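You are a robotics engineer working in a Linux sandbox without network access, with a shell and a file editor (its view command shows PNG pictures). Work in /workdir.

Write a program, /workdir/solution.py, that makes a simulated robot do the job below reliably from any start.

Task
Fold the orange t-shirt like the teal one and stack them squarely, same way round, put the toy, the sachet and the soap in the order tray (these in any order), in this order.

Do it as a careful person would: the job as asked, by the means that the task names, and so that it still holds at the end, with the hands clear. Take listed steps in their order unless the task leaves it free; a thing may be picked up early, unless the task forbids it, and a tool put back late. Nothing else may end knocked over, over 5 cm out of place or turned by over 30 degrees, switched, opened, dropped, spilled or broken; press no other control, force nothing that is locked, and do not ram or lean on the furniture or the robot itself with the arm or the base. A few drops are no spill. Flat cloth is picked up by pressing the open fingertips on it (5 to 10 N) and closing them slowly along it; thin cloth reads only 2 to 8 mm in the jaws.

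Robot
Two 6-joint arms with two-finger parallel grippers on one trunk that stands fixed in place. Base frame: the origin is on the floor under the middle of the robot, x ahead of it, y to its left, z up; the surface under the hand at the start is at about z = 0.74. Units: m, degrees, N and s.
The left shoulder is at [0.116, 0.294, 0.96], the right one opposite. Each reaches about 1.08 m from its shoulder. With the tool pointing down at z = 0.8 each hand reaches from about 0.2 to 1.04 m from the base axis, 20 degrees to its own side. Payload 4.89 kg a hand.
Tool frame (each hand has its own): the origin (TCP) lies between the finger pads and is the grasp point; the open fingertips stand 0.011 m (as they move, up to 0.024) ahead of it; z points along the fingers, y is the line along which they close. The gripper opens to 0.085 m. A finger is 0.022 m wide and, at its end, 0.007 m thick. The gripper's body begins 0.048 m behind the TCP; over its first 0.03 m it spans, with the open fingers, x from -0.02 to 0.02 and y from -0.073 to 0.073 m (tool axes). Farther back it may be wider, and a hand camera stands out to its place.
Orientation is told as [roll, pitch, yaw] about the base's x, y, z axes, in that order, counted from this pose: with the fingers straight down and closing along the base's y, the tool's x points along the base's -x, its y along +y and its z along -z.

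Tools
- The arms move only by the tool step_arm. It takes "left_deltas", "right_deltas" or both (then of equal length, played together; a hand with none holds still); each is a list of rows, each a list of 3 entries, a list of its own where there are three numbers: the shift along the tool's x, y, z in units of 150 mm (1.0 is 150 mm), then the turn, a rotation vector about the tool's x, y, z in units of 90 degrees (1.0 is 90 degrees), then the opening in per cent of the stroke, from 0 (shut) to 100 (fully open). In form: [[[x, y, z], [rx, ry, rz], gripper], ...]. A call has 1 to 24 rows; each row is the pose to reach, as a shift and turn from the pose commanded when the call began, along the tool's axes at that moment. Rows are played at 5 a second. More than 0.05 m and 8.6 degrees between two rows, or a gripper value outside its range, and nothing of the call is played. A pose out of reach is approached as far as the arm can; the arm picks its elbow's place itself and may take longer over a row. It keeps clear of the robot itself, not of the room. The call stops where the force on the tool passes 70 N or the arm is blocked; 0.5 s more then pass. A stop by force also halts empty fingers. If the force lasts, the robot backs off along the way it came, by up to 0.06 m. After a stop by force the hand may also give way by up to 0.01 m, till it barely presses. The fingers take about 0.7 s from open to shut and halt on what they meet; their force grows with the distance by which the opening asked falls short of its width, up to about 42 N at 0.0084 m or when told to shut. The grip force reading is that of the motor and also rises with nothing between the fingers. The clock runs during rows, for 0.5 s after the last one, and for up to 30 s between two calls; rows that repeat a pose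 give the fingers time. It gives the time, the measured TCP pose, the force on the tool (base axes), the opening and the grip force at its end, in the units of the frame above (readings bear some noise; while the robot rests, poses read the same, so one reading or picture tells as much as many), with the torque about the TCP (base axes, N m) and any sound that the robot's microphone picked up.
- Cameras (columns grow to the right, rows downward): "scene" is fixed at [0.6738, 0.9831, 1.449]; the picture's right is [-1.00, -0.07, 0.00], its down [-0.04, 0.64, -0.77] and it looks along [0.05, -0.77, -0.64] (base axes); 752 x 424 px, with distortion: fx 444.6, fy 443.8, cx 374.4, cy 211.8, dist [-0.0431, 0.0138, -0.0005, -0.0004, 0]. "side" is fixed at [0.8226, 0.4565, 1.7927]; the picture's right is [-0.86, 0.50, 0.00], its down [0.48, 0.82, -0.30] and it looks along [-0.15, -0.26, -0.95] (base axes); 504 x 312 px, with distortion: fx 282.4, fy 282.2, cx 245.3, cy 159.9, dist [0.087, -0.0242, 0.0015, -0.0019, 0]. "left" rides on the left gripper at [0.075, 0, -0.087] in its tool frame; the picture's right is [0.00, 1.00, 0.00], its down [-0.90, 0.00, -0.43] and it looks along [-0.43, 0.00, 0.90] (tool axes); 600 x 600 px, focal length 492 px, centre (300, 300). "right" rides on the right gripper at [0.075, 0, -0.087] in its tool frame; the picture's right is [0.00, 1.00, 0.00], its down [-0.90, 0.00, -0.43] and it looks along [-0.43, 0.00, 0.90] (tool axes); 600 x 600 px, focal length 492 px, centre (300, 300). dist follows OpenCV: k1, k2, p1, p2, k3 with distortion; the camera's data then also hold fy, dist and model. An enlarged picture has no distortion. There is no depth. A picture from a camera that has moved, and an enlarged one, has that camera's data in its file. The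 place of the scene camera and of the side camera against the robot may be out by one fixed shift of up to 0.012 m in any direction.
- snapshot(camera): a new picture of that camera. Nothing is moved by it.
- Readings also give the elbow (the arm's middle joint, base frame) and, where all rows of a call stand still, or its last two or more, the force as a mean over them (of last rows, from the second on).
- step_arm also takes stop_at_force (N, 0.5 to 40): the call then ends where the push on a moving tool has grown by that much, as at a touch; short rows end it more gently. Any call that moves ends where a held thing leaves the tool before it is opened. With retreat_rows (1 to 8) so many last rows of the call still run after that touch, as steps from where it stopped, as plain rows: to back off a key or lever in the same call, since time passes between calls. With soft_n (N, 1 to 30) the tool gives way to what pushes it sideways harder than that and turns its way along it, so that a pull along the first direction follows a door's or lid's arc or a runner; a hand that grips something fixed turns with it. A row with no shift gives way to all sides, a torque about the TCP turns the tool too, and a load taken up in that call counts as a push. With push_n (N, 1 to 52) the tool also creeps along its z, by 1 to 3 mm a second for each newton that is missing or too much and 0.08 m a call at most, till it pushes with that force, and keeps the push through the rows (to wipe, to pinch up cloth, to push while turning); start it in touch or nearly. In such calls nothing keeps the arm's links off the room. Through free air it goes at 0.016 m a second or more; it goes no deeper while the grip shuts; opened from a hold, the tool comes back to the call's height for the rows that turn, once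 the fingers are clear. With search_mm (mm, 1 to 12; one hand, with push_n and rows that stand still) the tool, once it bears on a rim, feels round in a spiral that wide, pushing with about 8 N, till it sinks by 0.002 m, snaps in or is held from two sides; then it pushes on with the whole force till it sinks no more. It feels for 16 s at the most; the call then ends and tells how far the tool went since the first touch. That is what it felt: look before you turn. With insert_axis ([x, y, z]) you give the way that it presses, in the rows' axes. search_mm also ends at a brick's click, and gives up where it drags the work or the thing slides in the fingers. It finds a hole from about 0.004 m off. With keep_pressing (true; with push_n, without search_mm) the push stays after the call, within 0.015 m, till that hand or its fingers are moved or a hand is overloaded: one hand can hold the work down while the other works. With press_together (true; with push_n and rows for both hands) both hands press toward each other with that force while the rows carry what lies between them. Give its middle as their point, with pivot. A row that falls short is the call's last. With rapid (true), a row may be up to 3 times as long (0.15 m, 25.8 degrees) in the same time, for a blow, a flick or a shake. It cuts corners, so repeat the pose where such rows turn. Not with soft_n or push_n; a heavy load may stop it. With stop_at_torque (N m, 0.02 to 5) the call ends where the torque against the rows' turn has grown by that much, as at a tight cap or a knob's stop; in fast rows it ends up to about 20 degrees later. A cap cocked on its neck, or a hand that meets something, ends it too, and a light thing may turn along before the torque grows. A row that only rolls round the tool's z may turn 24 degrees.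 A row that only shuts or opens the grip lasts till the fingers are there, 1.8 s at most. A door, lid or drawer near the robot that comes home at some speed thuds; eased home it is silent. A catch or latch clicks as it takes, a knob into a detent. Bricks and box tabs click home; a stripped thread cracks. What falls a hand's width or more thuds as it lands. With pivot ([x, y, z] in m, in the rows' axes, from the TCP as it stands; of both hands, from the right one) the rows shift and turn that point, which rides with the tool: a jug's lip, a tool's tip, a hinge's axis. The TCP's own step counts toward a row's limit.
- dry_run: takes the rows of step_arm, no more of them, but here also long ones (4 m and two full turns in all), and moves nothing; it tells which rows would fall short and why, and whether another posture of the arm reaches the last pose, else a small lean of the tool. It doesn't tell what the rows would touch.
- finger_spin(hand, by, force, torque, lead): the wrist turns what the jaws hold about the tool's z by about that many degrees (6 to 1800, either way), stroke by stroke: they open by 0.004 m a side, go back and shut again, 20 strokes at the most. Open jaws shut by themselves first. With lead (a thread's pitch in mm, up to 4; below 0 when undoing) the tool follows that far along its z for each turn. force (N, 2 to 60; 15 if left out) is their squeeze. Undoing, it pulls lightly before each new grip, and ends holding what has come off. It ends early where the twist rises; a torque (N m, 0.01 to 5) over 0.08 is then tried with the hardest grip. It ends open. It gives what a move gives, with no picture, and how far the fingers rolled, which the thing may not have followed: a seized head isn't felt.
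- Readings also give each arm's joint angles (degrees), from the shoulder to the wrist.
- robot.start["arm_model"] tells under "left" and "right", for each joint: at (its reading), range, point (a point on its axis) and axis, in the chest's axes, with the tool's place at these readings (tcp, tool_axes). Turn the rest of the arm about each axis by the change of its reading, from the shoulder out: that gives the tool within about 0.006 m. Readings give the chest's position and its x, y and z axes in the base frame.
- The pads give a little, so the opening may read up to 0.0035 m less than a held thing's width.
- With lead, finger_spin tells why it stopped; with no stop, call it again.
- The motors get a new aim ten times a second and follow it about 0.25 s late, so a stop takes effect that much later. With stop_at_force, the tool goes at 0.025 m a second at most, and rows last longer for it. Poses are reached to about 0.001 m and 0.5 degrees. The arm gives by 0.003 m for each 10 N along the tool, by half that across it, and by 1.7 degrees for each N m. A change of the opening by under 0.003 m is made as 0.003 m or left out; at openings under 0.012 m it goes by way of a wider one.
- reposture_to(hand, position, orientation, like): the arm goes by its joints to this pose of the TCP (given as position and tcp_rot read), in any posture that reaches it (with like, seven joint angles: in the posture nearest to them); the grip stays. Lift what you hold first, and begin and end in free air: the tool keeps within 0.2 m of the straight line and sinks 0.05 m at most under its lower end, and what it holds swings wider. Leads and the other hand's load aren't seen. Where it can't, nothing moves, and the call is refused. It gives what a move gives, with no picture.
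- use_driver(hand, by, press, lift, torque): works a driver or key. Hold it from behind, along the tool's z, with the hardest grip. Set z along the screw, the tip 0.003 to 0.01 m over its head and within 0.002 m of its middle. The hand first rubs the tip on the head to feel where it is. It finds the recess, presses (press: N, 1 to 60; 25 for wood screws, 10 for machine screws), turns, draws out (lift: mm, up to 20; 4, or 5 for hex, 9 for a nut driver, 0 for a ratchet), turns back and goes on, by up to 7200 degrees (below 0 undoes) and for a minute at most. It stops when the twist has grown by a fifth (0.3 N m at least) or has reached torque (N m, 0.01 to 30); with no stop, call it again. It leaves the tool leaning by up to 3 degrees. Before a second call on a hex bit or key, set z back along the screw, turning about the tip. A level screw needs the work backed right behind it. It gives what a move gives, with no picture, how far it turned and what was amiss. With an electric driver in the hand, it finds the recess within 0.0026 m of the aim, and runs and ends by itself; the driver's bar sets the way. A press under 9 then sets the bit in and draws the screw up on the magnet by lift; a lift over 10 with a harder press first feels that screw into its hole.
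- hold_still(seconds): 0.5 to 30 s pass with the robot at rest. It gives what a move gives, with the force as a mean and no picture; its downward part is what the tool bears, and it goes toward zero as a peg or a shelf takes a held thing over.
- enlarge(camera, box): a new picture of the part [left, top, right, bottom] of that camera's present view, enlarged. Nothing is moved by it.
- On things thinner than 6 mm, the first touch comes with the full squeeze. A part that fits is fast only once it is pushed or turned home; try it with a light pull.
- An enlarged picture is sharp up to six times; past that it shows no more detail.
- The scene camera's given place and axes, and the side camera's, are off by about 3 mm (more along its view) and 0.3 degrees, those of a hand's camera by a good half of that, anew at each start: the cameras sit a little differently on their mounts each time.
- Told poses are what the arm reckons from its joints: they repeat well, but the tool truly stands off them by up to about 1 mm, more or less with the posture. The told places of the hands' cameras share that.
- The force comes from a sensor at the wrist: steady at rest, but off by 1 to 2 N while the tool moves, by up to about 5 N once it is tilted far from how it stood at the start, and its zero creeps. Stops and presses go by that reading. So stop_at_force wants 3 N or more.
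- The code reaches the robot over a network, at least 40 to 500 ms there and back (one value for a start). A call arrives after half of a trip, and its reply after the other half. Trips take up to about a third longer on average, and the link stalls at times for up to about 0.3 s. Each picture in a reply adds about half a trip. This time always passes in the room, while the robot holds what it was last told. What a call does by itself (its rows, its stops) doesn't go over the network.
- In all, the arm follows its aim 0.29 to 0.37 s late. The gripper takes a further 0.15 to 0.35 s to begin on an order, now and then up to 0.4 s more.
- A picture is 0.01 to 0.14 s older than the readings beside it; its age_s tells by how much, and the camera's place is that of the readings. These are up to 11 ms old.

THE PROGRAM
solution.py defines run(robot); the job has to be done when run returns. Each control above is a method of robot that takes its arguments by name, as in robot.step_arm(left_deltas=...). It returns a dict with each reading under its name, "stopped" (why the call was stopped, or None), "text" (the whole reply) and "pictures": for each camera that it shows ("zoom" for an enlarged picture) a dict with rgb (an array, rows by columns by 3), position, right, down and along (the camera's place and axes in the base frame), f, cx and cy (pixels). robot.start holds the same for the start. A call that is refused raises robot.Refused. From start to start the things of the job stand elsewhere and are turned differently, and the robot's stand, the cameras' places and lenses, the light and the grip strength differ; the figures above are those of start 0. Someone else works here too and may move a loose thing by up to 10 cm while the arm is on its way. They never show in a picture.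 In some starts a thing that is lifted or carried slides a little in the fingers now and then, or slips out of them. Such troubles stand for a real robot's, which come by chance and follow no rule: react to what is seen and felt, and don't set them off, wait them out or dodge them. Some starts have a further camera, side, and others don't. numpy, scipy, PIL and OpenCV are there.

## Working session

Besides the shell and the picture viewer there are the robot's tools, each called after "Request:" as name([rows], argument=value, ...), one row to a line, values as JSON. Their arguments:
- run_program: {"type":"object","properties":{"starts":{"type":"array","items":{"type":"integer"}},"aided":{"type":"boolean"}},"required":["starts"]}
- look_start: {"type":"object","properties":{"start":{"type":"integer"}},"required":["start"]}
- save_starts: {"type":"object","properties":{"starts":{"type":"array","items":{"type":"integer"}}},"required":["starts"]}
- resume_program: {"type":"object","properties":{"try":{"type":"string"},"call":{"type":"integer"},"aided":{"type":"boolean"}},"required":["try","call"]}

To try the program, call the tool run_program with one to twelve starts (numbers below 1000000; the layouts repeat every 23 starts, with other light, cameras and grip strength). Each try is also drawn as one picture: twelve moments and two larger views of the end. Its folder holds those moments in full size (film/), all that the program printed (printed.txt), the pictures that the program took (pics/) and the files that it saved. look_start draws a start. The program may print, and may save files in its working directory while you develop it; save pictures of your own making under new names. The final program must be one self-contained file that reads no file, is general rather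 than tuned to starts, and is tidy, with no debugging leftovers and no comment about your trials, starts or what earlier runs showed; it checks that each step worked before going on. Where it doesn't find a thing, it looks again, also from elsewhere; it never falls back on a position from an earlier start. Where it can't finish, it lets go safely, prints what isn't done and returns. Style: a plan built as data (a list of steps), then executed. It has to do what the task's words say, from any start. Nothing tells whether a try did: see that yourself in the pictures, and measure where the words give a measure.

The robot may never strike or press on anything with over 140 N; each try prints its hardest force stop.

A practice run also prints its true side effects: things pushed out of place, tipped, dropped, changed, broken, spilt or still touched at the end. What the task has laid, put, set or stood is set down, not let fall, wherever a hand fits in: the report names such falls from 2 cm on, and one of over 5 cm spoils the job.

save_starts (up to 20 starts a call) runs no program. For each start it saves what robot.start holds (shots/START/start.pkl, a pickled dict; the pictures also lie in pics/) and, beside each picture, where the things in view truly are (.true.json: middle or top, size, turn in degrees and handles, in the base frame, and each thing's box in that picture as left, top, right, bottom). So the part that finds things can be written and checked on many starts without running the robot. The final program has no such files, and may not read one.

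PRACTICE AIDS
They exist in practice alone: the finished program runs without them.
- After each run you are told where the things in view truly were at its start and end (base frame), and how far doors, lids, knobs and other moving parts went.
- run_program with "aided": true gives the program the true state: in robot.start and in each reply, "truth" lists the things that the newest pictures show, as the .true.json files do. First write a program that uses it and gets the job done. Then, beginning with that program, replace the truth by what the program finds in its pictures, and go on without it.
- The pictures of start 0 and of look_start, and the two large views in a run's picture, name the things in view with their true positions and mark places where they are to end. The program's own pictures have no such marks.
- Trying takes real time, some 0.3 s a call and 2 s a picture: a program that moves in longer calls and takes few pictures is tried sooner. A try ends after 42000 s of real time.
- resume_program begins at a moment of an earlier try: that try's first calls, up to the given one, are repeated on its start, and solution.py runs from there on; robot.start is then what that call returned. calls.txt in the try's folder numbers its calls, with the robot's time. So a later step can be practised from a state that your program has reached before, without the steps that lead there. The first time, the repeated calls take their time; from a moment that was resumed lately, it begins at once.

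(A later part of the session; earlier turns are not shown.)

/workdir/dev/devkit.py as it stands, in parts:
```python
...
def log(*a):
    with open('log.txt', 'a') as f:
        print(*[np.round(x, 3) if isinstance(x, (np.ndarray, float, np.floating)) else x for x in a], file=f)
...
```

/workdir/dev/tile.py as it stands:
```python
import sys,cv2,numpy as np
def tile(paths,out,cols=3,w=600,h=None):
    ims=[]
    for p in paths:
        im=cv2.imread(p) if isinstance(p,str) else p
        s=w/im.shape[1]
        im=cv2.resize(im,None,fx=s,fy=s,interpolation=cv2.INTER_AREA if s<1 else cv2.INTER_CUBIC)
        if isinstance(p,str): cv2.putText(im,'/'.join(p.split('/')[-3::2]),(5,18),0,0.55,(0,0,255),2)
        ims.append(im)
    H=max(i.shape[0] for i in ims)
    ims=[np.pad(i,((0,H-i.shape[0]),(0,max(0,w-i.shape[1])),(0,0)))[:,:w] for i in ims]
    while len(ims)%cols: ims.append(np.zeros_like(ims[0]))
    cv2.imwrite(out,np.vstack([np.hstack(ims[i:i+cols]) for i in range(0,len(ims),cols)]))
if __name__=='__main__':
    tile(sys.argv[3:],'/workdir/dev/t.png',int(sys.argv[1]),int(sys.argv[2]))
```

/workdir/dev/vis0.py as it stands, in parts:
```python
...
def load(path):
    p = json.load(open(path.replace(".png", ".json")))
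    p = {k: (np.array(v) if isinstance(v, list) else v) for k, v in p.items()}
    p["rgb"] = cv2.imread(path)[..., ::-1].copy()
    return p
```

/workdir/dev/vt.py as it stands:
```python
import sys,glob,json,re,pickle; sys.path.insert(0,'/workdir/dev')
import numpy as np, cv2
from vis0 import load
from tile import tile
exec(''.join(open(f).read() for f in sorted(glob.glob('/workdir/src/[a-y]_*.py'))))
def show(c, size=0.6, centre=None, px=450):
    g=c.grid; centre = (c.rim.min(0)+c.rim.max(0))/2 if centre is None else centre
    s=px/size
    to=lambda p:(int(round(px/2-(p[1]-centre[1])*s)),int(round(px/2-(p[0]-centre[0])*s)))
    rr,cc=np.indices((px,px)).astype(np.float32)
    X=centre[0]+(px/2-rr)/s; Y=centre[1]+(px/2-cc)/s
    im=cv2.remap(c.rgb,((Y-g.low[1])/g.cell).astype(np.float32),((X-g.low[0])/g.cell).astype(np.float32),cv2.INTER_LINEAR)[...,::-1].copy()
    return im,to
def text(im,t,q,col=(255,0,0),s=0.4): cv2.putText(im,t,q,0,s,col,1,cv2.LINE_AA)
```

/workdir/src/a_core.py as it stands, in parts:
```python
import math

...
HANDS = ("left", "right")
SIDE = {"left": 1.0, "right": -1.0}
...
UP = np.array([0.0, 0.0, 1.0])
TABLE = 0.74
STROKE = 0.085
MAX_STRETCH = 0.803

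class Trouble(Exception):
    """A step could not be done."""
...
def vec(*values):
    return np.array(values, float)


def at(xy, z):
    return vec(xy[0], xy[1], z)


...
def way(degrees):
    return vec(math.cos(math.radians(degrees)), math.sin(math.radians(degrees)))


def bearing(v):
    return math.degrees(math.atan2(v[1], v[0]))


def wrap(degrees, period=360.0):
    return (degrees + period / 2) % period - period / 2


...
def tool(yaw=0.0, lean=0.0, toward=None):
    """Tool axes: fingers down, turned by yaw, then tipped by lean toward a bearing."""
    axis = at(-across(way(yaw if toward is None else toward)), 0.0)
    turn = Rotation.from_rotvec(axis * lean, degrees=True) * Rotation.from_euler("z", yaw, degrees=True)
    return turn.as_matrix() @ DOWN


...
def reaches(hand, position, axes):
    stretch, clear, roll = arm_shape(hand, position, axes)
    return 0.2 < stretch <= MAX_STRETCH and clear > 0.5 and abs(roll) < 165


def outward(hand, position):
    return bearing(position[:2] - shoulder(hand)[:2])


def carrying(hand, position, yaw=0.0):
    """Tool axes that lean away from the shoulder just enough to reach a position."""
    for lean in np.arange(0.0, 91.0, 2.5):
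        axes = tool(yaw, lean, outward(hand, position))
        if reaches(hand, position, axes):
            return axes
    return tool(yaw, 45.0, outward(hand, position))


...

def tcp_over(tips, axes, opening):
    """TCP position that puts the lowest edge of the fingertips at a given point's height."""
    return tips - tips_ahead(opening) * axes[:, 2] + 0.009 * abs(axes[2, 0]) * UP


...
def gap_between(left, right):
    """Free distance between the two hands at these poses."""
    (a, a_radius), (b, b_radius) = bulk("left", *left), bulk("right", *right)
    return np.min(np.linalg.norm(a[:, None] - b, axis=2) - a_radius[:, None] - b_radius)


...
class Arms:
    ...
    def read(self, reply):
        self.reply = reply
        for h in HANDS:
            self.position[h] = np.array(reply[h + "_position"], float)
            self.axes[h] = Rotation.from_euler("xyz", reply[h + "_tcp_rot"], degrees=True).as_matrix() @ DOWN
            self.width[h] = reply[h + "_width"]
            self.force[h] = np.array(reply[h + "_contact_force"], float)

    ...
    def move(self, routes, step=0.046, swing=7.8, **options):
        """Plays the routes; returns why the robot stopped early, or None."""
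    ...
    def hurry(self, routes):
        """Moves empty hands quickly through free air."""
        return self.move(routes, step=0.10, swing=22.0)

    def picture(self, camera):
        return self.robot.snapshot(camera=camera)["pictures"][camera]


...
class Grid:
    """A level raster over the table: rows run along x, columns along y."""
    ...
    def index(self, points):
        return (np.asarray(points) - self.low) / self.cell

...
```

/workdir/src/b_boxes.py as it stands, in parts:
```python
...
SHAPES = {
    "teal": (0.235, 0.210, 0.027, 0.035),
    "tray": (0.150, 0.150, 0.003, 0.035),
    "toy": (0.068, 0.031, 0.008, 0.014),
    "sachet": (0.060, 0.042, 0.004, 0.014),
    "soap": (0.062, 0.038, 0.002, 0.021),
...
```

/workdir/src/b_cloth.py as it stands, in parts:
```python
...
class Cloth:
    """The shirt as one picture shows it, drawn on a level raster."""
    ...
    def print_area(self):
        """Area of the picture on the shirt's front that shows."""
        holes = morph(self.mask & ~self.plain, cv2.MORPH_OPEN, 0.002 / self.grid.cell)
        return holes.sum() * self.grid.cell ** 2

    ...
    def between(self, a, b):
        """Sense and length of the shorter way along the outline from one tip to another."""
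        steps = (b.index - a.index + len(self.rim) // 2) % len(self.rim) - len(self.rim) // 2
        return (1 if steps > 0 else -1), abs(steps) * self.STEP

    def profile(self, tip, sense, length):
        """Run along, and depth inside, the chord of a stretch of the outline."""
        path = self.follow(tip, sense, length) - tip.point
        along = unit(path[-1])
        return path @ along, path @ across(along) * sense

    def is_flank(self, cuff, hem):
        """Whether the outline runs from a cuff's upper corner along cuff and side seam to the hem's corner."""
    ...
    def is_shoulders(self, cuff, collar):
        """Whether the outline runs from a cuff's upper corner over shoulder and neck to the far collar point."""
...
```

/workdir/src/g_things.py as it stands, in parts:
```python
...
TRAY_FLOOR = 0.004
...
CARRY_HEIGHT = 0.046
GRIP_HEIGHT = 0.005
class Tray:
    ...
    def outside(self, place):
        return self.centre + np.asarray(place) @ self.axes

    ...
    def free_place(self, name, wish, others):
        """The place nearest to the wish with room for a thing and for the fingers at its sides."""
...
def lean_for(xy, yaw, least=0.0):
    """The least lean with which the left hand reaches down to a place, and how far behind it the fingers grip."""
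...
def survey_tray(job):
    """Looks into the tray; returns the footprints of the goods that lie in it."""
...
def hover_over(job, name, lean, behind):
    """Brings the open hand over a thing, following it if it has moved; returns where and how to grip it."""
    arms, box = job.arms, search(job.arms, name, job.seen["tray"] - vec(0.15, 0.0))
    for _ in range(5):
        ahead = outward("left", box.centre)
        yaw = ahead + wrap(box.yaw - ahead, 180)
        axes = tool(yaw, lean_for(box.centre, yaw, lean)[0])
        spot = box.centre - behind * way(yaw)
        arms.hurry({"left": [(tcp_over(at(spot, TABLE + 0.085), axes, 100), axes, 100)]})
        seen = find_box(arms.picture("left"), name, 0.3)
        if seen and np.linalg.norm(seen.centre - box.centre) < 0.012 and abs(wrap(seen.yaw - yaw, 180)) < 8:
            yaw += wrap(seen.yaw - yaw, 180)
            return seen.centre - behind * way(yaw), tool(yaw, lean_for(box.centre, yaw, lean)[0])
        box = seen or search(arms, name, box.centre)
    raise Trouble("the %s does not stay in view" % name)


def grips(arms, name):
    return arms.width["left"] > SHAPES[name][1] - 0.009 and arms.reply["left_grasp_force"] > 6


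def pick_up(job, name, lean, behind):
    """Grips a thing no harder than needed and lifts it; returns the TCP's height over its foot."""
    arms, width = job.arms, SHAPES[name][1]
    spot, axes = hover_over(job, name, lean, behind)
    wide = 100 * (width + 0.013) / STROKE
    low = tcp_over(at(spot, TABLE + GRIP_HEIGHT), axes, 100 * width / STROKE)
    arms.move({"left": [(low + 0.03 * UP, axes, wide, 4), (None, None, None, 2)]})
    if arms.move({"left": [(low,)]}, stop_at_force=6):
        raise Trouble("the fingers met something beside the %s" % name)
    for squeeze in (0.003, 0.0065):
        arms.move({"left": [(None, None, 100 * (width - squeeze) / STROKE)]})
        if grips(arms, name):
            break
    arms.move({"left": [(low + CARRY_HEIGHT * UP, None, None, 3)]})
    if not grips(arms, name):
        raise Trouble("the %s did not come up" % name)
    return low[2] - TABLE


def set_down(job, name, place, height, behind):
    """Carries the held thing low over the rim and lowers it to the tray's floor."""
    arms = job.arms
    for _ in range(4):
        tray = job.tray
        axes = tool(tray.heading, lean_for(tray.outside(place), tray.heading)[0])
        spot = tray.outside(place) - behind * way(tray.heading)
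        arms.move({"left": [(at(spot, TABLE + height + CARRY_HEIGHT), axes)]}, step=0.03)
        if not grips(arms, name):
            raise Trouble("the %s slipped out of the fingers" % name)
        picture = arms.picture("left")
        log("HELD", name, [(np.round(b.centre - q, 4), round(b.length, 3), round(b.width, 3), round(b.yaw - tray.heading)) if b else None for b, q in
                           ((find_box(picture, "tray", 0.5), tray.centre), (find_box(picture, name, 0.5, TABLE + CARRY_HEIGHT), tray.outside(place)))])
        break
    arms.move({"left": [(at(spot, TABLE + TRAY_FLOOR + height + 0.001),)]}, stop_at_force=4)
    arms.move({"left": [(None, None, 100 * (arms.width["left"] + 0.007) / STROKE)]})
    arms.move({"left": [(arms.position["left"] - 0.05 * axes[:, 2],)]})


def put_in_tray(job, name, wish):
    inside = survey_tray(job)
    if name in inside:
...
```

Request:
run_program(starts=[0,1,3,6,9,10], aided=true)

```text
start 0: the program ran to its end; ended at 69 s after 56 calls; force stops 0; side effects: none; picture: runs/007_start0/film.png
truly, at the start (base frame, m): orange t-shirt middle [0.605, 0.025, 0.765], its own corners (two of the hem, then the upper outer ends) [[0.521, 0.04, 0.742], [0.597, -0.007, 0.754], [0.602, 0.127, 0.741], [0.576, -0.044, 0.741]], the middle of its top edge [0.686, 0.099, 0.743], 19% lying open; toy middle [0.784, 0.342, 0.753], turned 2.0 degrees; order tray top [0.928, 0.478, 0.744], turned -66.0 degrees; sachet middle [0.765, 0.548, 0.749], turned 30.0 degrees; soap middle [0.777, 0.44, 0.751], turned -22.0 degrees; folded teal t-shirt middle [0.56, 0.447, 0.771], turned -87.0 degrees; folded grey t-shirt middle [0.565, 0.454, 0.75], turned -90.0 degrees
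truly, at the end (base frame, m): orange t-shirt middle [0.605, 0.025, 0.765], its own corners (two of the hem, then the upper outer ends) [[0.521, 0.04, 0.742], [0.597, -0.007, 0.754], [0.602, 0.127, 0.741], [0.576, -0.044, 0.741]], the middle of its top edge [0.686, 0.099, 0.743], 19% lying open; toy middle [0.921, 0.426, 0.757], turned 24.0 degrees; order tray top [0.929, 0.476, 0.744], turned -66.0 degrees; sachet middle [0.883, 0.493, 0.753], turned 23.0 degrees; soap middle [0.961, 0.488, 0.755], turned 24.0 degrees; order tray middle [0.929, 0.476, 0.757], turned -66.0 degrees; folded teal t-shirt middle [0.56, 0.447, 0.771], turned -87.0 degrees; folded grey t-shirt middle [0.565, 0.454, 0.75], turned -90.0 degrees; green shorts middle [0.669, 0.82, 0.774], its own corners (two of the hem, then the upper outer ends) [[0.621, 0.831, 0.741], [0.626, 0.712, 0.741], [0.736, 0.7, 0.744], [0.761, 0.849, 0.743]], the middle of its top edge [0.69, 0.744, 0.741], 18% lying open
['soap', 'sachet', 'toy']

start 1: the program ran to its end; ended at 78 s after 61 calls; force stops 0; side effects: none; picture: runs/007_start1/film.png
truly, at the start (base frame, m): orange t-shirt middle [0.77, -0.067, 0.765], its own corners (two of the hem, then the upper outer ends) [[0.684, -0.07, 0.742], [0.769, -0.1, 0.754], [0.744, 0.032, 0.741], [0.757, -0.14, 0.741]], the middle of its top edge [0.833, 0.023, 0.743], 19% lying open; toy middle [0.916, 0.184, 0.753], turned 28.0 degrees; order tray top [1.086, 0.224, 0.744], turned -107.0 degrees; sachet middle [0.966, 0.386, 0.749], turned -8.0 degrees; soap middle [0.921, 0.301, 0.751], turned 6.0 degrees; folded teal t-shirt middle [0.719, 0.271, 0.771], turned -87.0 degrees; folded grey t-shirt middle [0.724, 0.278, 0.75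], turned -90.0 degrees
truly, at the end (base frame, m): orange t-shirt middle [0.77, -0.067, 0.765], its own corners (two of the hem, then the upper outer ends) [[0.684, -0.07, 0.742], [0.769, -0.1, 0.754], [0.744, 0.032, 0.741], [0.757, -0.14, 0.741]], the middle of its top edge [0.833, 0.023, 0.743], 19% lying open; toy middle [1.055, 0.186, 0.757], turned -16.0 degrees; order tray top [1.084, 0.22, 0.744], turned -106.0 degrees; sachet middle [1.067, 0.258, 0.753], turned -16.0 degrees; soap middle [1.125, 0.203, 0.77], turned -16.0 degrees; order tray middle [1.084, 0.22, 0.757], turned -106.0 degrees; folded teal t-shirt middle [0.719, 0.271, 0.771], turned -87.0 degrees; folded grey t-shirt middle [0.724, 0.278, 0.75], turned -90.0 degrees
['sachet', 'toy']

start 3: the program ran to its end; ended at 70 s after 61 calls; force stops 0; side effects: none; picture: runs/007_start3/film.png
truly, at the start (base frame, m): orange t-shirt middle [0.808, -0.077, 0.765], its own corners (two of the hem, then the upper outer ends) [[0.724, -0.09, 0.742], [0.811, -0.109, 0.754], [0.771, 0.019, 0.741], [0.804, -0.151, 0.741]], the middle of its top edge [0.86, 0.02, 0.743], 19% lying open; toy middle [0.907, 0.207, 0.753], turned -1.0 degrees; order tray top [1.079, 0.301, 0.744], turned -84.0 degrees; sachet middle [0.867, 0.378, 0.749], turned -4.0 degrees; soap middle [0.864, 0.286, 0.751], turned 5.0 degrees; folded teal t-shirt middle [0.662, 0.285, 0.771], turned -88.0 degrees; folded grey t-shirt middle [0.667, 0.291, 0.75], turned -90.0 degrees
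truly, at the end (base frame, m): orange t-shirt middle [0.808, -0.077, 0.765], its own corners (two of the hem, then the upper outer ends) [[0.724, -0.09, 0.742], [0.811, -0.109, 0.754], [0.771, 0.019, 0.741], [0.804, -0.151, 0.741]], the middle of its top edge [0.86, 0.02, 0.743], 19% lying open; toy middle [1.065, 0.257, 0.757], turned 6.0 degrees; order tray top [1.079, 0.3, 0.744], turned -84.0 degrees; sachet middle [1.046, 0.331, 0.753], turned 6.0 degrees; soap middle [1.123, 0.301, 0.77], turned 6.0 degrees; order tray middle [1.079, 0.3, 0.757], turned -84.0 degrees; folded teal t-shirt middle [0.662, 0.285, 0.771], turned -88.0 degrees; folded grey t-shirt middle [0.667, 0.291, 0.75], turned -90.0 degrees; green shorts middle [0.769, 0.67, 0.774], its own corners (two of the hem, then the upper outer ends) [[0.721, 0.681, 0.741], [0.727, 0.562, 0.741], [0.836, 0.55, 0.744], [0.861, 0.699, 0.743]], the middle of its top edge [0.79, 0.594, 0.741], 18% lying open
['sachet', 'toy']

start 6: the program ran to its end; ended at 80 s after 56 calls; force stops 0; side effects: soap was let fall 3 cm into its place; picture: runs/007_start6/film.png
truly, at the start (base frame, m): orange t-shirt middle [0.739, 0.023, 0.765], its own corners (two of the hem, then the upper outer ends) [[0.661, -0.013, 0.742], [0.751, -0.008, 0.754], [0.678, 0.105, 0.741], [0.755, -0.05, 0.741]], the middle of its top edge [0.763, 0.13, 0.743], 19% lying open; toy middle [0.839, 0.334, 0.753], turned 9.0 degrees; order tray top [0.994, 0.351, 0.744], turned -72.0 degrees; sachet middle [0.867, 0.554, 0.749], turned -9.0 degrees; soap middle [0.844, 0.436, 0.751], turned 4.0 degrees; folded teal t-shirt middle [0.631, 0.452, 0.771], turned -95.0 degrees; folded grey t-shirt middle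 [0.637, 0.458, 0.75], turned -97.0 degrees
truly, at the end (base frame, m): orange t-shirt middle [0.739, 0.023, 0.765], its own corners (two of the hem, then the upper outer ends) [[0.661, -0.013, 0.742], [0.751, -0.008, 0.754], [0.678, 0.105, 0.741], [0.755, -0.05, 0.741]], the middle of its top edge [0.763, 0.13, 0.743], 19% lying open; toy middle [0.982, 0.307, 0.757], turned 18.0 degrees; order tray top [0.994, 0.351, 0.744], turned -72.0 degrees; sachet middle [0.95, 0.375, 0.753], turned 18.0 degrees; soap middle [1.031, 0.361, 0.755], turned 18.0 degrees; order tray middle [0.994, 0.351, 0.757], turned -72.0 degrees; folded teal t-shirt middle [0.631, 0.452, 0.771], turned -95.0 degrees; folded grey t-shirt middle [0.637, 0.458, 0.75], turned -97.0 degrees
['soap', 'sachet', 'toy']

start 9: the program ran to its end; ended at 77 s after 56 calls; force stops 0; side effects: none; picture: runs/007_start9/film.png
truly, at the start (base frame, m): orange t-shirt middle [0.707, -0.064, 0.765], its own corners (two of the hem, then the upper outer ends) [[0.621, -0.066, 0.742], [0.705, -0.097, 0.754], [0.683, 0.036, 0.741], [0.692, -0.137, 0.741]], the middle of its top edge [0.772, 0.025, 0.743], 19% lying open; toy middle [0.78, 0.206, 0.753], turned -17.0 degrees; order tray top [0.954, 0.251, 0.744], turned -54.0 degrees; sachet middle [0.786, 0.376, 0.749], turned 3.0 degrees; soap middle [0.77, 0.304, 0.751], turned -5.0 degrees; folded teal t-shirt middle [0.582, 0.292, 0.771], turned -91.0 degrees; folded grey t-shirt middle [0.588, 0.298, 0.75], turned -94.0 degrees; green shorts middle [0.669, 0.67, 0.774], its own corners (two of the hem, then the upper outer ends) [[0.621, 0.681, 0.741], [0.627, 0.562, 0.741], [0.736, 0.55, 0.744], [0.761, 0.699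, 0.743]], the middle of its top edge [0.69, 0.594, 0.741], 18% lying open; order tray middle [0.954, 0.251, 0.757], turned -54.0 degrees
truly, at the end (base frame, m): orange t-shirt middle [0.707, -0.064, 0.765], its own corners (two of the hem, then the upper outer ends) [[0.621, -0.066, 0.742], [0.705, -0.097, 0.754], [0.683, 0.036, 0.741], [0.692, -0.137, 0.741]], the middle of its top edge [0.772, 0.025, 0.743], 19% lying open; toy middle [0.905, 0.251, 0.757], turned -54.0 degrees; order tray top [0.954, 0.251, 0.744], turned -54.0 degrees; sachet middle [0.961, 0.301, 0.753], turned -54.0 degrees; soap middle [0.974, 0.221, 0.755], turned -54.0 degrees; order tray middle [0.954, 0.251, 0.757], turned -54.0 degrees; folded teal t-shirt middle [0.582, 0.292, 0.771], turned -91.0 degrees; folded grey t-shirt middle [0.588, 0.298, 0.75], turned -94.0 degrees
['soap', 'sachet', 'toy']

start 10: the program ran to its end; ended at 74 s after 56 calls; force stops 0; side effects: none; picture: runs/007_start10/film.png
truly, at the start (base frame, m): orange t-shirt middle [0.738, -0.023, 0.765], its own corners (two of the hem, then the upper outer ends) [[0.654, -0.003, 0.742], [0.728, -0.054, 0.754], [0.74, 0.079, 0.741], [0.706, -0.09, 0.741]], the middle of its top edge [0.823, 0.047, 0.743], 19% lying open; toy middle [0.827, 0.261, 0.753], turned 3.0 degrees; order tray top [0.985, 0.29, 0.744], turned -86.0 degrees; sachet middle [0.822, 0.413, 0.749], turned 29.0 degrees; soap middle [0.841, 0.322, 0.751], turned 0.0 degrees; folded teal t-shirt middle [0.628, 0.289, 0.771], turned -91.0 degrees; folded grey t-shirt middle [0.633, 0.295, 0.75], turned -94.0 degrees
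truly, at the end (base frame, m): orange t-shirt middle [0.738, -0.023, 0.765], its own corners (two of the hem, then the upper outer ends) [[0.654, -0.003, 0.742], [0.728, -0.054, 0.754], [0.74, 0.079, 0.741], [0.706, -0.09, 0.741]], the middle of its top edge [0.823, 0.047, 0.743], 19% lying open; toy middle [0.962, 0.247, 0.757], turned 4.0 degrees; order tray top [0.986, 0.29, 0.744], turned -86.0 degrees; sachet middle [0.949, 0.321, 0.753], turned 4.0 degrees; soap middle [1.027, 0.29, 0.755], turned 4.0 degrees; order tray middle [0.986, 0.29, 0.757], turned -86.0 degrees; folded teal t-shirt middle [0.628, 0.289, 0.771], turned -91.0 degrees; folded grey t-shirt middle [0.633, 0.295, 0.75], turned -94.0 degrees
['soap', 'sachet', 'toy']
```

```bash
cd /workdir; grep -h DRY runs/007_start1/log.txt | cut -c1-200; for s in 0 1 3 6 9 10; do grep -h -E 'PILE|TROUBLE' runs/007_start$s/log.txt; done; echo; grep -v -E 'DRY|snapshot' runs/007_start1/log.txt | sed -n '5,32p' | cut -c1-230; echo; grep -v -E 'DRY|snapshot' runs/007_start6/log.txt | sed -n '5,22p' | cut -c1-230
```

```text
DRY 1.08 0.8 every row is in reach
DRY 1.09 0.81 every row is in reach
DRY 1.1 0.82 every row is in reach
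DRY 1.11 0.829 left hand would fall short: row 1 (row 1: joint 3 at its end (1 is at the shoulder); short by 0.014 m and 1.0 degrees; no clear posture reaches the last pose fr
DRY 1.12 0.839 left hand would fall short: row 1 (row 1: joint 3 at its end (1 is at the shoulder); short by 0.026 m and 1.0 degrees; no clear posture reaches the last pose fr
DRY 1.13 0.849 left hand would fall short: row 1 (row 1: joint 3 at its end (1 is at the shoulder); short by 0.037 m and 2.0 degrees; no clear posture reaches the last pose fr
PILE [-0.001 -0.002] -0.563 0.23 0.205 [35, 15, 12, 13]
PILE [-0.005 -0.002] 0.351 0.231 0.206 [33, 14, 12, 13]
PILE [-0.    -0.002] -0.492 0.228 0.204 [35, 14, 11, 12]
PILE [-0.     0.001] -0.45 0.231 0.207 [35, 14, 12, 13]
PILE [0.    0.003] -1.242 0.23 0.207 [34, 14, 12, 13]
PILE [-0.001 -0.001] -0.304 0.231 0.206 [35, 15, 12, 13]

[12] 1r t=7.6 real=4 l [0.704,0.336,1.177] [0,16,-7] F[-0.3,0.7,-1.0] w0.0852 g0.0  
[14] 4r t=10.3 real=4 l [0.962,0.251,0.906] [0,-15,-11] F[0.5,-0.6,0.7] w0.0852 g0.0  
PLACE soap [ 0.034 -0.003] 42.5 0.017 [1.083 0.223] -17.284 []
[16] 4r t=12.4 real=3 l [0.779,0.26,1.15] [0,0,-13] F[-0.5,0.0,-0.7] w0.0852 g0.0  
[18] 4r t=14.3 real=3 l [0.895,0.297,0.839] [0,-14,6] F[0.1,-1.2,1.1] w0.0852 g0.0  
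[20] 6r t=17.5 real=5 l [0.896,0.296,0.798] [0,-15,7] F[-0.1,-1.0,0.9] w0.0516 g0.0  
[21] 1r t=19.4 real=3 l [0.895,0.297,0.769] [0,-15,7] F[0.1,-0.4,1.2] w0.0516 g0.0  
[22] 1r t=21.0 real=3 l [0.895,0.297,0.769] [0,-15,7] F[-0.1,-0.4,1.0] w0.038 g16.7  
[23] 3r t=22.4 real=4 l [0.894,0.296,0.815] [0,-15,7] F[-0.3,-0.7,0.2] w0.038 g16.7  
[24] 8r t=25.0 real=8 l [1.098,0.214,0.815] [0,-42,-18] F[0.2,-0.4,1.8] w0.038 g17.2  
HELD soap [None, None]
[26] 1r t=28.7 real=8 l [1.099,0.216,0.778] [0,-43,-18] F[0.3,0.3,2.4] w0.038 g16.6 STOP stopped in row 1 (left hand): the force on the tool changed by as much as was asked; the c 
[27] 1r t=30.5 real=3 l [1.099,0.215,0.778] [0,-43,-18] F[0.5,0.1,2.7] w0.0452 g0.1  
[28] 2r t=31.7 real=3 l [1.066,0.226,0.814] [0,-43,-18] F[1.2,-0.5,2.4] w0.0452 g0.1  
[29] 3r t=33.8 real=4 l [0.988,0.242,0.905] [0,-14,-11] F[0.1,0.4,0.7] w0.0852 g0.1  
PLACE sachet [-0.035  0.034] 22.5 0.014 [1.083 0.223] -17.293 []
[31] 4r t=36.0 real=4 l [0.778,0.259,1.151] [0,0,-13] F[-0.1,-0.7,0.0] w0.0852 g0.2  
[33] 4r t=38.0 real=4 l [0.945,0.388,0.835] [0,-14,-8] F[0.5,-0.3,0.4] w0.0852 g0.1  
[35] 6r t=40.3 real=4 l [0.944,0.386,0.8] [0,-16,-8] F[0.5,-0.2,0.6] w0.0552 g0.1  
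[36] 1r t=42.3 real=4 l [0.943,0.388,0.769] [0,-16,-8] F[-0.2,-0.4,0.6] w0.0552 g0.1  
[37] 1r t=43.7 real=4 l [0.943,0.387,0.769] [0,-16,-8] F[0.1,-0.4,1.0] w0.0404 g3.9  
[38] 1r t=45.1 real=3 l [0.943,0.387,0.769] [0,-16,-8] F[-0.1,-0.2,1.6] w0.0388 g16.2  
[39] 3r t=46.5 real=3 l [0.943,0.388,0.814] [0,-16,-8] F[0.2,-0.4,-0.2] w0.0388 g15.4  
[40] 6r t=48.5 real=5 l [1.046,0.27,0.815] [0,-23,-17] F[0.3,-0.2,0.8] w0.0388 g16.2  
HELD sachet [(array([-0.0294, -0.0077]), 0.195, 0.106, -60), (array([ 0.0174, -0.0087]), 0.079, 0.04, 1)]
[42] 1r t=51.5 real=7 l [1.046,0.27,0.774] [0,-23,-17] F[0.3,-1.0,1.6] w0.0388 g16.3  
[43] 1r t=53.3 real=4 l [1.046,0.27,0.774] [0,-23,-17] F[0.6,-0.9,1.9] w0.046 g0.1  
[44] 2r t=54.5 real=2 l [1.029,0.276,0.82] [0,-23,-17] F[0.5,-0.4,0.7] w0.046 g0.1  

[6] 2r t=8.1 real=5 l [0.704,0.336,1.178] [0,16,-7] F[-0.5,0.7,-0.8] w0.0852 g0.1  
[8] 4r t=10.2 real=3 l [0.927,0.357,0.919] [0,-4,-4] F[0.2,-0.6,0.1] w0.0852 g0.1  
PLACE soap [ 0.034 -0.003] 15.0 0.006 [0.994 0.351] 17.746 []
[10] 4r t=13.3 real=5 l [0.758,0.357,1.171] [0,10,-5] F[-0.1,1.0,-0.3] w0.0852 g0.1  
[12] 4r t=15.4 real=3 l [0.835,0.436,0.839] [0,-15,4] F[0.1,-0.9,0.9] w0.0852 g0.1  
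[14] 6r t=18.0 real=4 l [0.831,0.435,0.798] [0,-15,4] F[0.3,-1.0,0.6] w0.0513 g0.1  
[15] 1r t=20.0 real=4 l [0.831,0.435,0.77] [0,-15,4] F[0.3,-0.6,1.0] w0.0513 g0.0  
[16] 1r t=21.8 real=3 l [0.831,0.435,0.77] [0,-15,4] F[0.4,-0.7,1.4] w0.0381 g18.0  
[17] 3r t=23.2 real=4 l [0.831,0.435,0.815] [0,-15,4] F[0.5,-0.8,-0.2] w0.0381 g17.8  
[18] 7r t=25.5 real=5 l [1.022,0.356,0.815] [0,-15,18] F[0.5,-1.1,0.0] w0.0381 g17.7  
HELD soap [(array([0.0207, 0.0059]), 0.159, 0.133, -90), (array([0.0055, 0.0016]), 0.062, 0.038, 0)]
[20] 1r t=27.6 real=4 l [1.022,0.357,0.805] [0,-15,18] F[0.6,-0.8,1.1] w0.0381 g17.9 STOP stopped in row 1 (left hand): the force on the tool changed by as much as was asked; the c 
[21] 1r t=29.6 real=4 l [1.021,0.357,0.805] [0,-15,18] F[0.9,-1.2,0.3] w0.0453 g0.0  
[22] 2r t=30.9 real=2 l [1.009,0.353,0.853] [0,-15,18] F[1.1,-0.9,-0.2] w0.0453 g0.0  
[23] 2r t=32.3 real=3 l [0.94,0.356,0.925] [0,0,-4] F[0.2,-0.2,-0.3] w0.0852 g0.1  
PLACE sachet [-0.035  0.034] 0.0 0.0 [0.993 0.351] 17.791 ['soap']
[25] 4r t=34.5 real=3 l [0.759,0.359,1.171] [0,10,-5] F[0.0,0.6,-0.8] w0.0852 g0.1  
[27] 5r t=36.8 real=4 l [0.864,0.553,0.834] [0,1,-10] F[-0.7,-0.3,-0.4] w0.0852 g0.0  
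```

View /workdir/runs/007_start1/film.png

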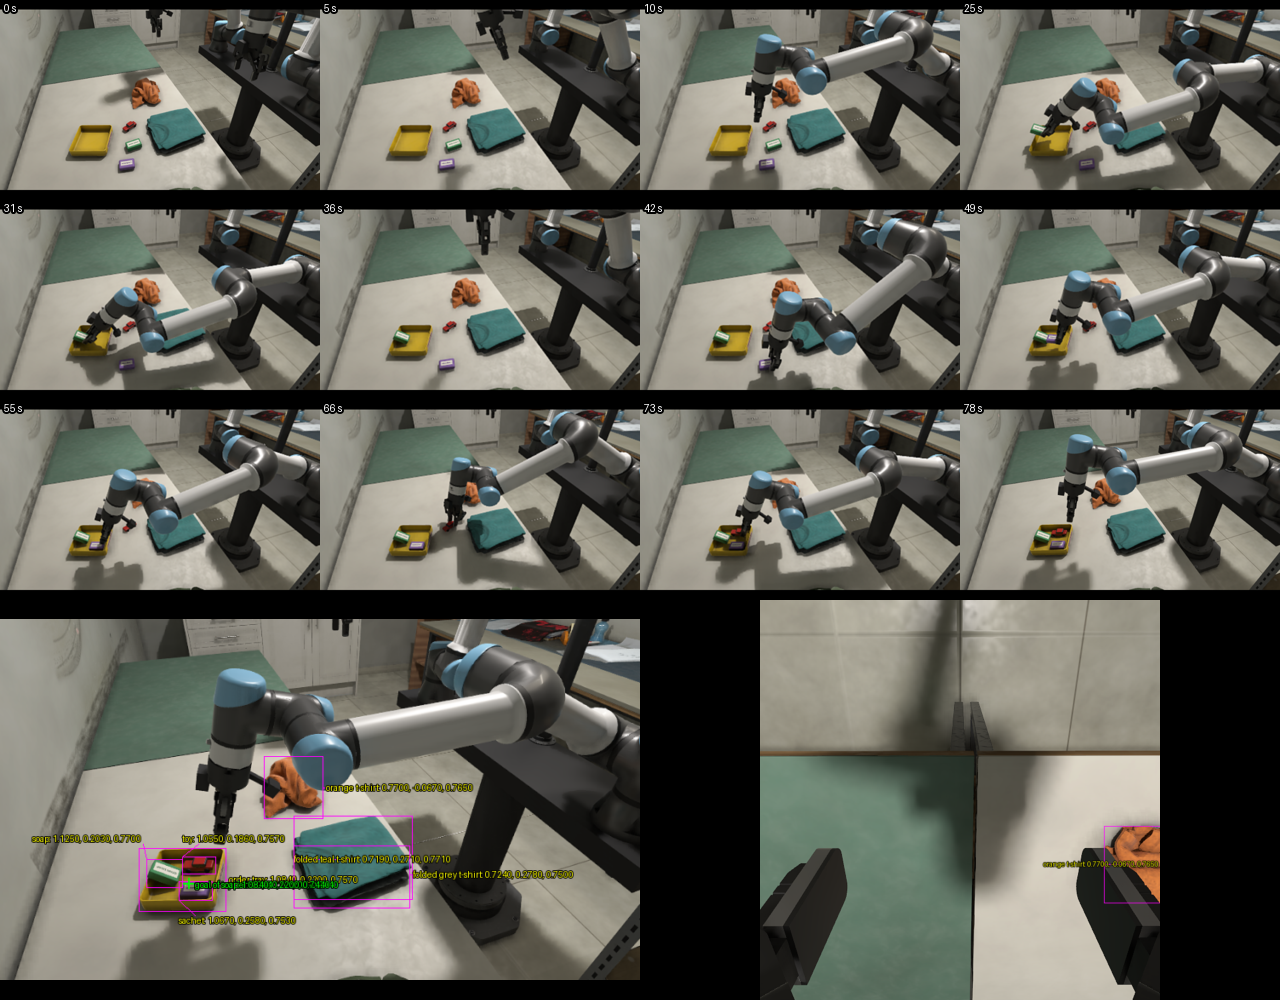

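```bash
cd /workdir; python3 - <<'E'
s=open('src/a_core.py').read()
s=s.replace("MAX_STRETCH = 0.803","MAX_STRETCH = 0.808")
a=s.index('def carrying('); b=s.index('def tcp_over(')
s=s[:a]+s[b:]
open('src/a_core.py','w').write(s)

s=open('src/g_things.py').read()
a=s.index('def pick_up(')
s=s[:a]+'''def pick_up(job, name, lean, behind):
    """Grips a thing no harder than needed and lifts it; returns where its near bottom edge is in tool axes."""
    arms, (length, width) = job.arms, SHAPES[name][:2]
    centre, yaw, axes = hover_over(job, name, lean, behind)
    low = tcp_over(at(centre - behind * way(yaw), TABLE + GRIP_HEIGHT), axes, 100 * width / STROKE)
    arms.move({"left": [(low + 0.03 * UP, axes, 100 * (width + 0.013) / STROKE, 4), (None, None, None, 2)]})
    if arms.move({"left": [(low,)]}, stop_at_force=6):
        raise Trouble("the fingers met something beside the %s" % name)
    for squeeze in (0.003, 0.0065):
        arms.move({"left": [(None, None, 100 * (width - squeeze) / STROKE)]})
        if grips(arms, name):
            break
    job.way_back = [(low + CARRY_HEIGHT * UP, axes), (low + 0.001 * UP, axes)]
    arms.move({"left": [(low + CARRY_HEIGHT * UP, None, None, 3)]})
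    if not grips(arms, name):
        raise Trouble("the %s did not come up" % name)
    return axes.T @ (at(centre - length / 2 * way(yaw), TABLE) - low)


def release(arms):
    arms.move({"left": [(None, None, 100 * (arms.width["left"] + 0.007) / STROKE)]})
    arms.move({"left": [(arms.position["left"] - 0.05 * arms.axes["left"][:, 2],)]})


def set_down(job, name, place, lean, heel):
    """Carries the held thing low over the rim and lowers it to the tray's floor; if it meets something, puts it back."""
    arms, tray = job.arms, job.tray
    axes = tool(tray.heading, lean)
    low = at(tray.outside(place - vec(SHAPES[name][0] / 2, 0.0)), TABLE + TRAY_FLOOR + 0.001) - axes @ heel
    high = low + (CARRY_HEIGHT - TRAY_FLOOR) * UP
    arms.move({"left": [(high, axes)]}, step=0.03)
    if not grips(arms, name):
        raise Trouble("the %s slipped out of the fingers" % name)
    arms.move({"left": [(low,)]}, stop_at_force=4)
    if arms.position["left"][2] > low[2] + 0.012:
        arms.move({"left": [(high,), job.way_back[0]]}, step=0.03)
        arms.move({"left": job.way_back[1:]}, stop_at_force=4)
        release(arms)
        raise Trouble("the %s met something on its way into the tray" % name)
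    release(arms)


def put_in_tray(job, name, wish):
    inside = survey_tray(job)
    if name not in inside:
        place = job.tray.free_place(name, vec(*wish), inside.values())
        lean, behind = lean_for(job.tray.outside(place), job.tray.heading)
        log("PLACE", name, place, lean, behind, job.tray.centre, job.tray.heading, list(inside))
        set_down(job, name, place, lean, pick_up(job, name, min(lean, 10.0), behind))
        if name not in survey_tray(job):
            raise Trouble("the %s is not in the tray" % name)
'''
s=s.replace('''            return seen.centre - behind * way(yaw), tool(yaw, lean_for(box.centre, yaw, lean)[0])''','''            return seen.centre, yaw, tool(yaw, lean_for(box.centre, yaw, lean)[0])''')
s=s.replace("returns where and how to grip it.","returns its middle, its heading and tool axes.")
open('src/g_things.py','w').write(s)
E
cat > src/c_hands.py <<'E'


# ---------------------------------------------------------------- two hands on the cloth

HOVER = 0.07
CLEARANCE = 0.025
GRIP_DEPTH = 0.024


class Pinch:
    """Where and how one hand takes the cloth: so far in from a point of its rim, with the jaws so far open.

    At a corner the jaws close across it; at an edge they close from the outside inward.
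    """

    def __init__(self, point, out, inset, opening, edge=False, height=0.0015):
        self.point, self.out, self.inset, self.opening, self.edge, self.height = point, out, inset, opening, edge, height
        self.yaw, self.axes = None, None

    def spot(self):
        return self.point - self.inset * self.out

    def pose(self, rise=0.0):
        return tcp_over(at(self.spot(), TABLE + self.height), self.axes, self.opening) + rise * UP, self.axes, self.opening

    def options(self, hand, turn):
        """(cost, yaw, axes) of the ways to take the cloth here if the hand is then to turn by so many degrees."""
        tips = at(self.spot(), TABLE)
        ahead = outward(hand, tips)
        options = []
        for skew in (0, 15, -15, 30, -30, 45, -45):
            for flip in (0, 180):
                yaw = ahead + wrap(bearing(self.out) + 90 * self.edge + flip + skew - ahead)
                sense = 1.0 if abs(yaw - ahead) < 90 else -1.0
                for lean in np.arange(0.0, 41.0, 5.0):
                    axes = tool(yaw, sense * lean)
                    if all(reaches(hand, tips - GRIP_DEPTH * axes[:, 2] + rise * UP, axes) for rise in (0.0, HOVER)):
                        twist = max(abs(yaw - ahead), abs(yaw + turn - ahead))
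                        options.append(((skew / 30) ** 2 + (lean / 20) ** 2 + (twist / 150) ** 4, yaw, axes))
        return sorted(options, key=lambda option: option[0])[:24]


def plan_pinches(pinches, turns=None):
    """Gives both pinches tool axes that the arms reach without meeting; returns whether there are any."""
    options = {h: pinches[h].options(h, turns[h] if turns else 0.0) for h in HANDS}
    for pair in sorted(itertools.product(options["left"], options["right"]), key=lambda p: p[0][0] + p[1][0]):
        for h, option in zip(HANDS, pair):
            _, pinches[h].yaw, pinches[h].axes = option
        if gap_between(pinches["left"].pose(), pinches["right"].pose()) > CLEARANCE:
            return True
    return False


def heading_of(places):
    """Bearing from the right hand's place to the left hand's."""
    return 90 + wrap(bearing(places["left"] - places["right"]) - 90)


def spots_of(pinches):
    return {h: pinches[h].spot() for h in HANDS}


def holding(tips, yaws, least=0.0):
    """Waypoints that bring both hands' fingertips to these places, leaning as far as reach and clearance ask."""
    options = {}
    for h in HANDS:
        ahead = outward(h, tips[h])
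        poses = [(tips[h] - GRIP_DEPTH * axes[:, 2], axes, 0.0) for axes in
                 (tool(ahead + np.clip(yaws[h] - ahead, -145, 145), lean, ahead) for lean in np.arange(least, 76.0, 4.0))]
        options[h] = [pose for pose in poses if reaches(h, *pose[:2])] or poses[len(poses) // 2:]
    order = sorted(itertools.product(*(range(len(options[h])) for h in HANDS)), key=lambda p: p[0] ** 2 + p[1] ** 2)
    pairs = [(options["left"][i], options["right"][j]) for i, j in order]
    pair = next((pair for pair in pairs if gap_between(*pair) > CLEARANCE), pairs[0])
    return dict(zip(HANDS, pair))


def bar(centre, height, heading, span):
    """Fingertip places at the two ends of a level line."""
    return {h: at(centre + SIDE[h] * span / 2 * way(heading), TABLE + height) for h in HANDS}


class Hold:
    """Both hands with the cloth in them; they turn with the line between them."""

    def __init__(self, arms, pinches, turns=None):
        self.arms, self.pinches = arms, pinches
        self.spots = spots_of(pinches)
        self.centre, self.heading = sum(self.spots.values()) / 2, heading_of(self.spots)
        self.span = np.linalg.norm(self.spots["left"] - self.spots["right"])
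        self.twist = {h: pinches[h].yaw + (turns[h] - 90 if turns else -self.heading) for h in HANDS}

    def carry(self, *stations, least=0.0, **options):
        """Moves the fingertips through the stations and checks that both still hold the cloth."""
        poses = [holding(tips, {h: heading_of(tips) + self.twist[h] for h in HANDS}, least) for tips in stations]
        why = self.arms.move({h: [pose[h] for pose in poses] for h in HANDS}, **options)
        if why and "stop_at_force" not in options:
            raise Trouble("the hands were stopped (%s)" % why)
        if holders(self.arms) != list(HANDS):
            raise Trouble("the shirt slipped out of a hand")

    def raised(self, height):
        return {h: at(self.spots[h], TABLE + height) for h in HANDS}

    def let_go(self):
        arms = self.arms
        arms.move({h: [(None, None, max(45.0, self.pinches[h].opening))] for h in HANDS})
        arms.move({h: [(arms.position[h] + 0.04 * UP - 0.04 * arms.axes[h][:, 2],)] for h in HANDS})


def holders(arms):
    """The hands that are shut on cloth."""
    return [h for h in HANDS if arms.opening[h] < 1 and arms.width[h] > 0.001]


def take(arms, pinches, turns=None, refine=True):
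    """Looks at both places once more from close by, then pinches the cloth there."""
    if arms.hurry({h: [pinches[h].pose(HOVER + 0.06), pinches[h].pose(HOVER)] for h in HANDS}):
        raise Trouble("the hands did not get to the shirt")
    for h, pinch in pinches.items():
        cloth = Cloth(arms.picture(h), Grid(pinch.point - 0.06, pinch.point + 0.06, 0.0005), TABLE + 0.003)
        if cloth.rim is None or np.linalg.norm(cloth.rim - pinch.point, axis=1).min() > 0.02:
            raise Trouble("the shirt is not where it was seen")
        tips = [t.point for t in cloth.tips() if np.linalg.norm(t.point - pinch.point) < 0.018 and t.out @ pinch.out > 0.6]
        if refine and tips:
            pinch.point = min(tips, key=lambda point: np.linalg.norm(point - pinch.point))
    arms.move({h: [pinches[h].pose(0.035), pinches[h].pose(0.008), pinches[h].pose(), (None, None, 0.0)] for h in HANDS})
    if holders(arms) != list(HANDS):
        raise Trouble("the fingers did not catch the cloth")
    return Hold(arms, pinches, turns)
E
sed -i 's/^import math$/import itertools\nimport math/' src/a_core.py
cat > dev/t3.py <<'E'
exec(open('/workdir/dev/vt.py').read())
G=Grid((0.15,-0.8),(1.3,0.3),0.001)
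for run in ('004','005'):
  for s in range(12):
    for f in sorted(glob.glob(f'/workdir/runs/{run}_start{s}/pics/*_right.png'))[1:]:
        p=load(f)
        if p['position'][2]<1.25: continue
        c=Cloth(p,G,0.743)
        if c.rim is None: continue
        T=c.tips(); out=[]
        for a in T:
            for b in T:
                if a is b: continue
                if c.is_shoulders(a,b):
                    sense,length=c.between(a,b)
                    _,arm=c.profile(a,-sense,0.24); run_,dep=c.profile(a,sense,0.18)
                    back=c.profile(b,-sense,0.115)[1]
                    out.append(f"S{np.round(a.point,2)}q{a.quality:.1f}/{b.quality:.1f} a{a.angle:.0f} pit{arm.max()*1000:.0f}@{arm.argmax()*2} notch{back.max()*1000:.0f}")
                if c.is_flank(a,b): out.append(f"F{np.round(a.point,2)}q{a.quality:.1f}/{b.quality:.1f}")
        if out: print(run,s,f[-13:-10],f'{c.area:.3f} p{c.print_area()*1e4:.0f}',' | '.join(out))
E
python3 dev/t3.py
```

```text
004 1 013 0.108 p0 F[ 0.71 -0.07]q0.6/0.9 | S[ 0.71 -0.07]q0.6/0.8 a105 pit41@114 notch18
004 3 011 0.076 p0 S[ 0.68 -0.16]q0.6/0.9 a108 pit27@116 notch11
004 5 013 0.073 p0 F[ 0.52 -0.15]q0.7/0.5 | S[ 0.52 -0.15]q0.7/1.0 a107 pit41@128 notch17
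004 5 022 0.060 p12 S[ 0.72 -0.2 ]q1.0/0.7 a91 pit25@36 notch6
004 7 014 0.074 p0 S[ 0.56 -0.14]q0.7/1.0 a101 pit43@136 notch19
004 9 020 0.055 p0 S[ 0.85 -0.5 ]q0.4/0.7 a104 pit32@172 notch30 | F[ 0.85 -0.5 ]q0.4/0.5
005 0 035 0.116 p2 F[ 0.6  -0.09]q0.6/0.9 | S[ 0.6  -0.09]q0.6/0.7 a106 pit43@134 notch9
005 0 048 0.160 p0 F[ 0.53 -0.09]q0.8/0.8 | S[ 0.53 -0.09]q0.8/0.3 a100 pit48@122 notch14 | F[1.   0.06]q0.7/0.4
005 0 061 0.146 p44 F[1.03 0.02]q0.9/0.7 | F[ 0.55 -0.04]q0.5/0.8
005 1 017 0.107 p1 S[ 0.7 -0.1]q0.7/0.2 a103 pit41@134 notch10
005 1 030 0.143 p0 S[ 0.58 -0.15]q0.5/0.3 a113 pit34@90 notch13 | S[ 0.74 -0.37]q0.6/0.3 a82 pit41@92 notch2 | F[1.04 0.04]q0.7/0.3
005 1 045 0.140 p51 F[ 1.04 -0.03]q0.1/0.4 | S[ 1.04 -0.03]q0.1/0.3 a96 pit34@84 notch10
005 2 016 0.112 p0 S[ 0.58 -0.11]q0.5/0.8 a113 pit50@96 notch10
005 2 030 0.126 p0 F[ 0.87 -0.38]q0.5/0.8
005 2 043 0.160 p67 S[ 0.47 -0.22]q0.7/0.3 a105 pit35@148 notch15 | F[ 0.47 -0.22]q0.7/1.0 | F[ 1.   -0.29]q0.6/0.9
005 3 017 0.119 p10 S[ 0.73 -0.11]q0.7/0.5 a102 pit47@56 notch11
005 3 047 0.113 p65 F[ 1.   -0.41]q0.2/0.9 | F[ 0.67 -0.31]q0.9/0.2
005 4 039 0.092 p0 S[ 0.58 -0.16]q0.6/0.2 a107 pit46@124 notch15
005 4 069 0.137 p60 S[ 0.48 -0.27]q0.8/0.3 a90 pit47@104 notch15 | F[ 0.93 -0.39]q0.6/0.6 | F[ 0.93 -0.04]q0.6/0.6
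005 5 029 0.094 p0 S[ 0.61 -0.26]q0.3/0.8 a117 pit53@132 notch9
005 6 017 0.113 p0 S[ 0.68 -0.1 ]q0.5/0.7 a111 pit58@100 notch13
005 6 032 0.127 p0 S[ 0.54 -0.25]q0.6/0.3 a102 pit48@150 notch7 | S[ 0.69 -0.35]q0.7/0.2 a101 pit48@90 notch-0 | F[0.97 0.03]q0.8/0.2
005 6 046 0.096 p43 F[ 0.98 -0.33]q0.9/0.7 | S[ 0.98 -0.33]q0.9/0.1 a90 pit31@132 notch5
005 7 017 0.115 p0 F[ 0.55 -0.07]q0.7/1.0 | S[ 0.55 -0.07]q0.7/0.6 a107 pit38@138 notch16
005 7 030 0.163 p0 S[ 0.46 -0.1 ]q0.9/0.4 a99 pit41@144 notch13 | F[ 0.97 -0.33]q0.4/0.7 | F[0.98 0.04]q0.7/0.4
005 7 045 0.167 p0 F[ 0.96 -0.33]q0.7/0.8 | F[0.97 0.05]q0.8/0.7 | S[ 0.44 -0.08]q0.9/0.4 a99 pit35@148 notch13
005 8 037 0.119 p0 S[ 0.6  -0.09]q0.7/0.6 a103 pit51@76 notch15
005 8 052 0.131 p0 S[ 0.46 -0.25]q0.8/0.3 a94 pit69@152 notch8
005 9 017 0.117 p0 S[ 0.62 -0.09]q0.9/0.8 a96 pit49@88 notch12
005 9 046 0.131 p0 S[ 0.66 -0.35]q0.3/0.6 a117 pit50@104 notch2 | F[0.92 0.05]q0.6/0.6
005 10 019 0.060 p2 F[ 0.59 -0.03]q0.8/0.1
005 11 016 0.117 p0 S[ 0.58 -0.33]q0.8/0.7 a87 pit31@198 notch0 | S[ 0.64 -0.09]q0.5/0.9 a111 pit52@80 notch16
005 11 031 0.120 p0 S[ 0.55 -0.27]q0.6/0.0 a106 pit48@78 notch3 | F[ 0.95 -0.02]q0.2/0.9 | S[ 0.95 -0.02]q0.2/0.3 a36 pit31@118 notch2
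005 11 046 0.103 p4 S[ 0.91 -0.38]q0.6/0.4 a81 pit21@38 notch-0
```

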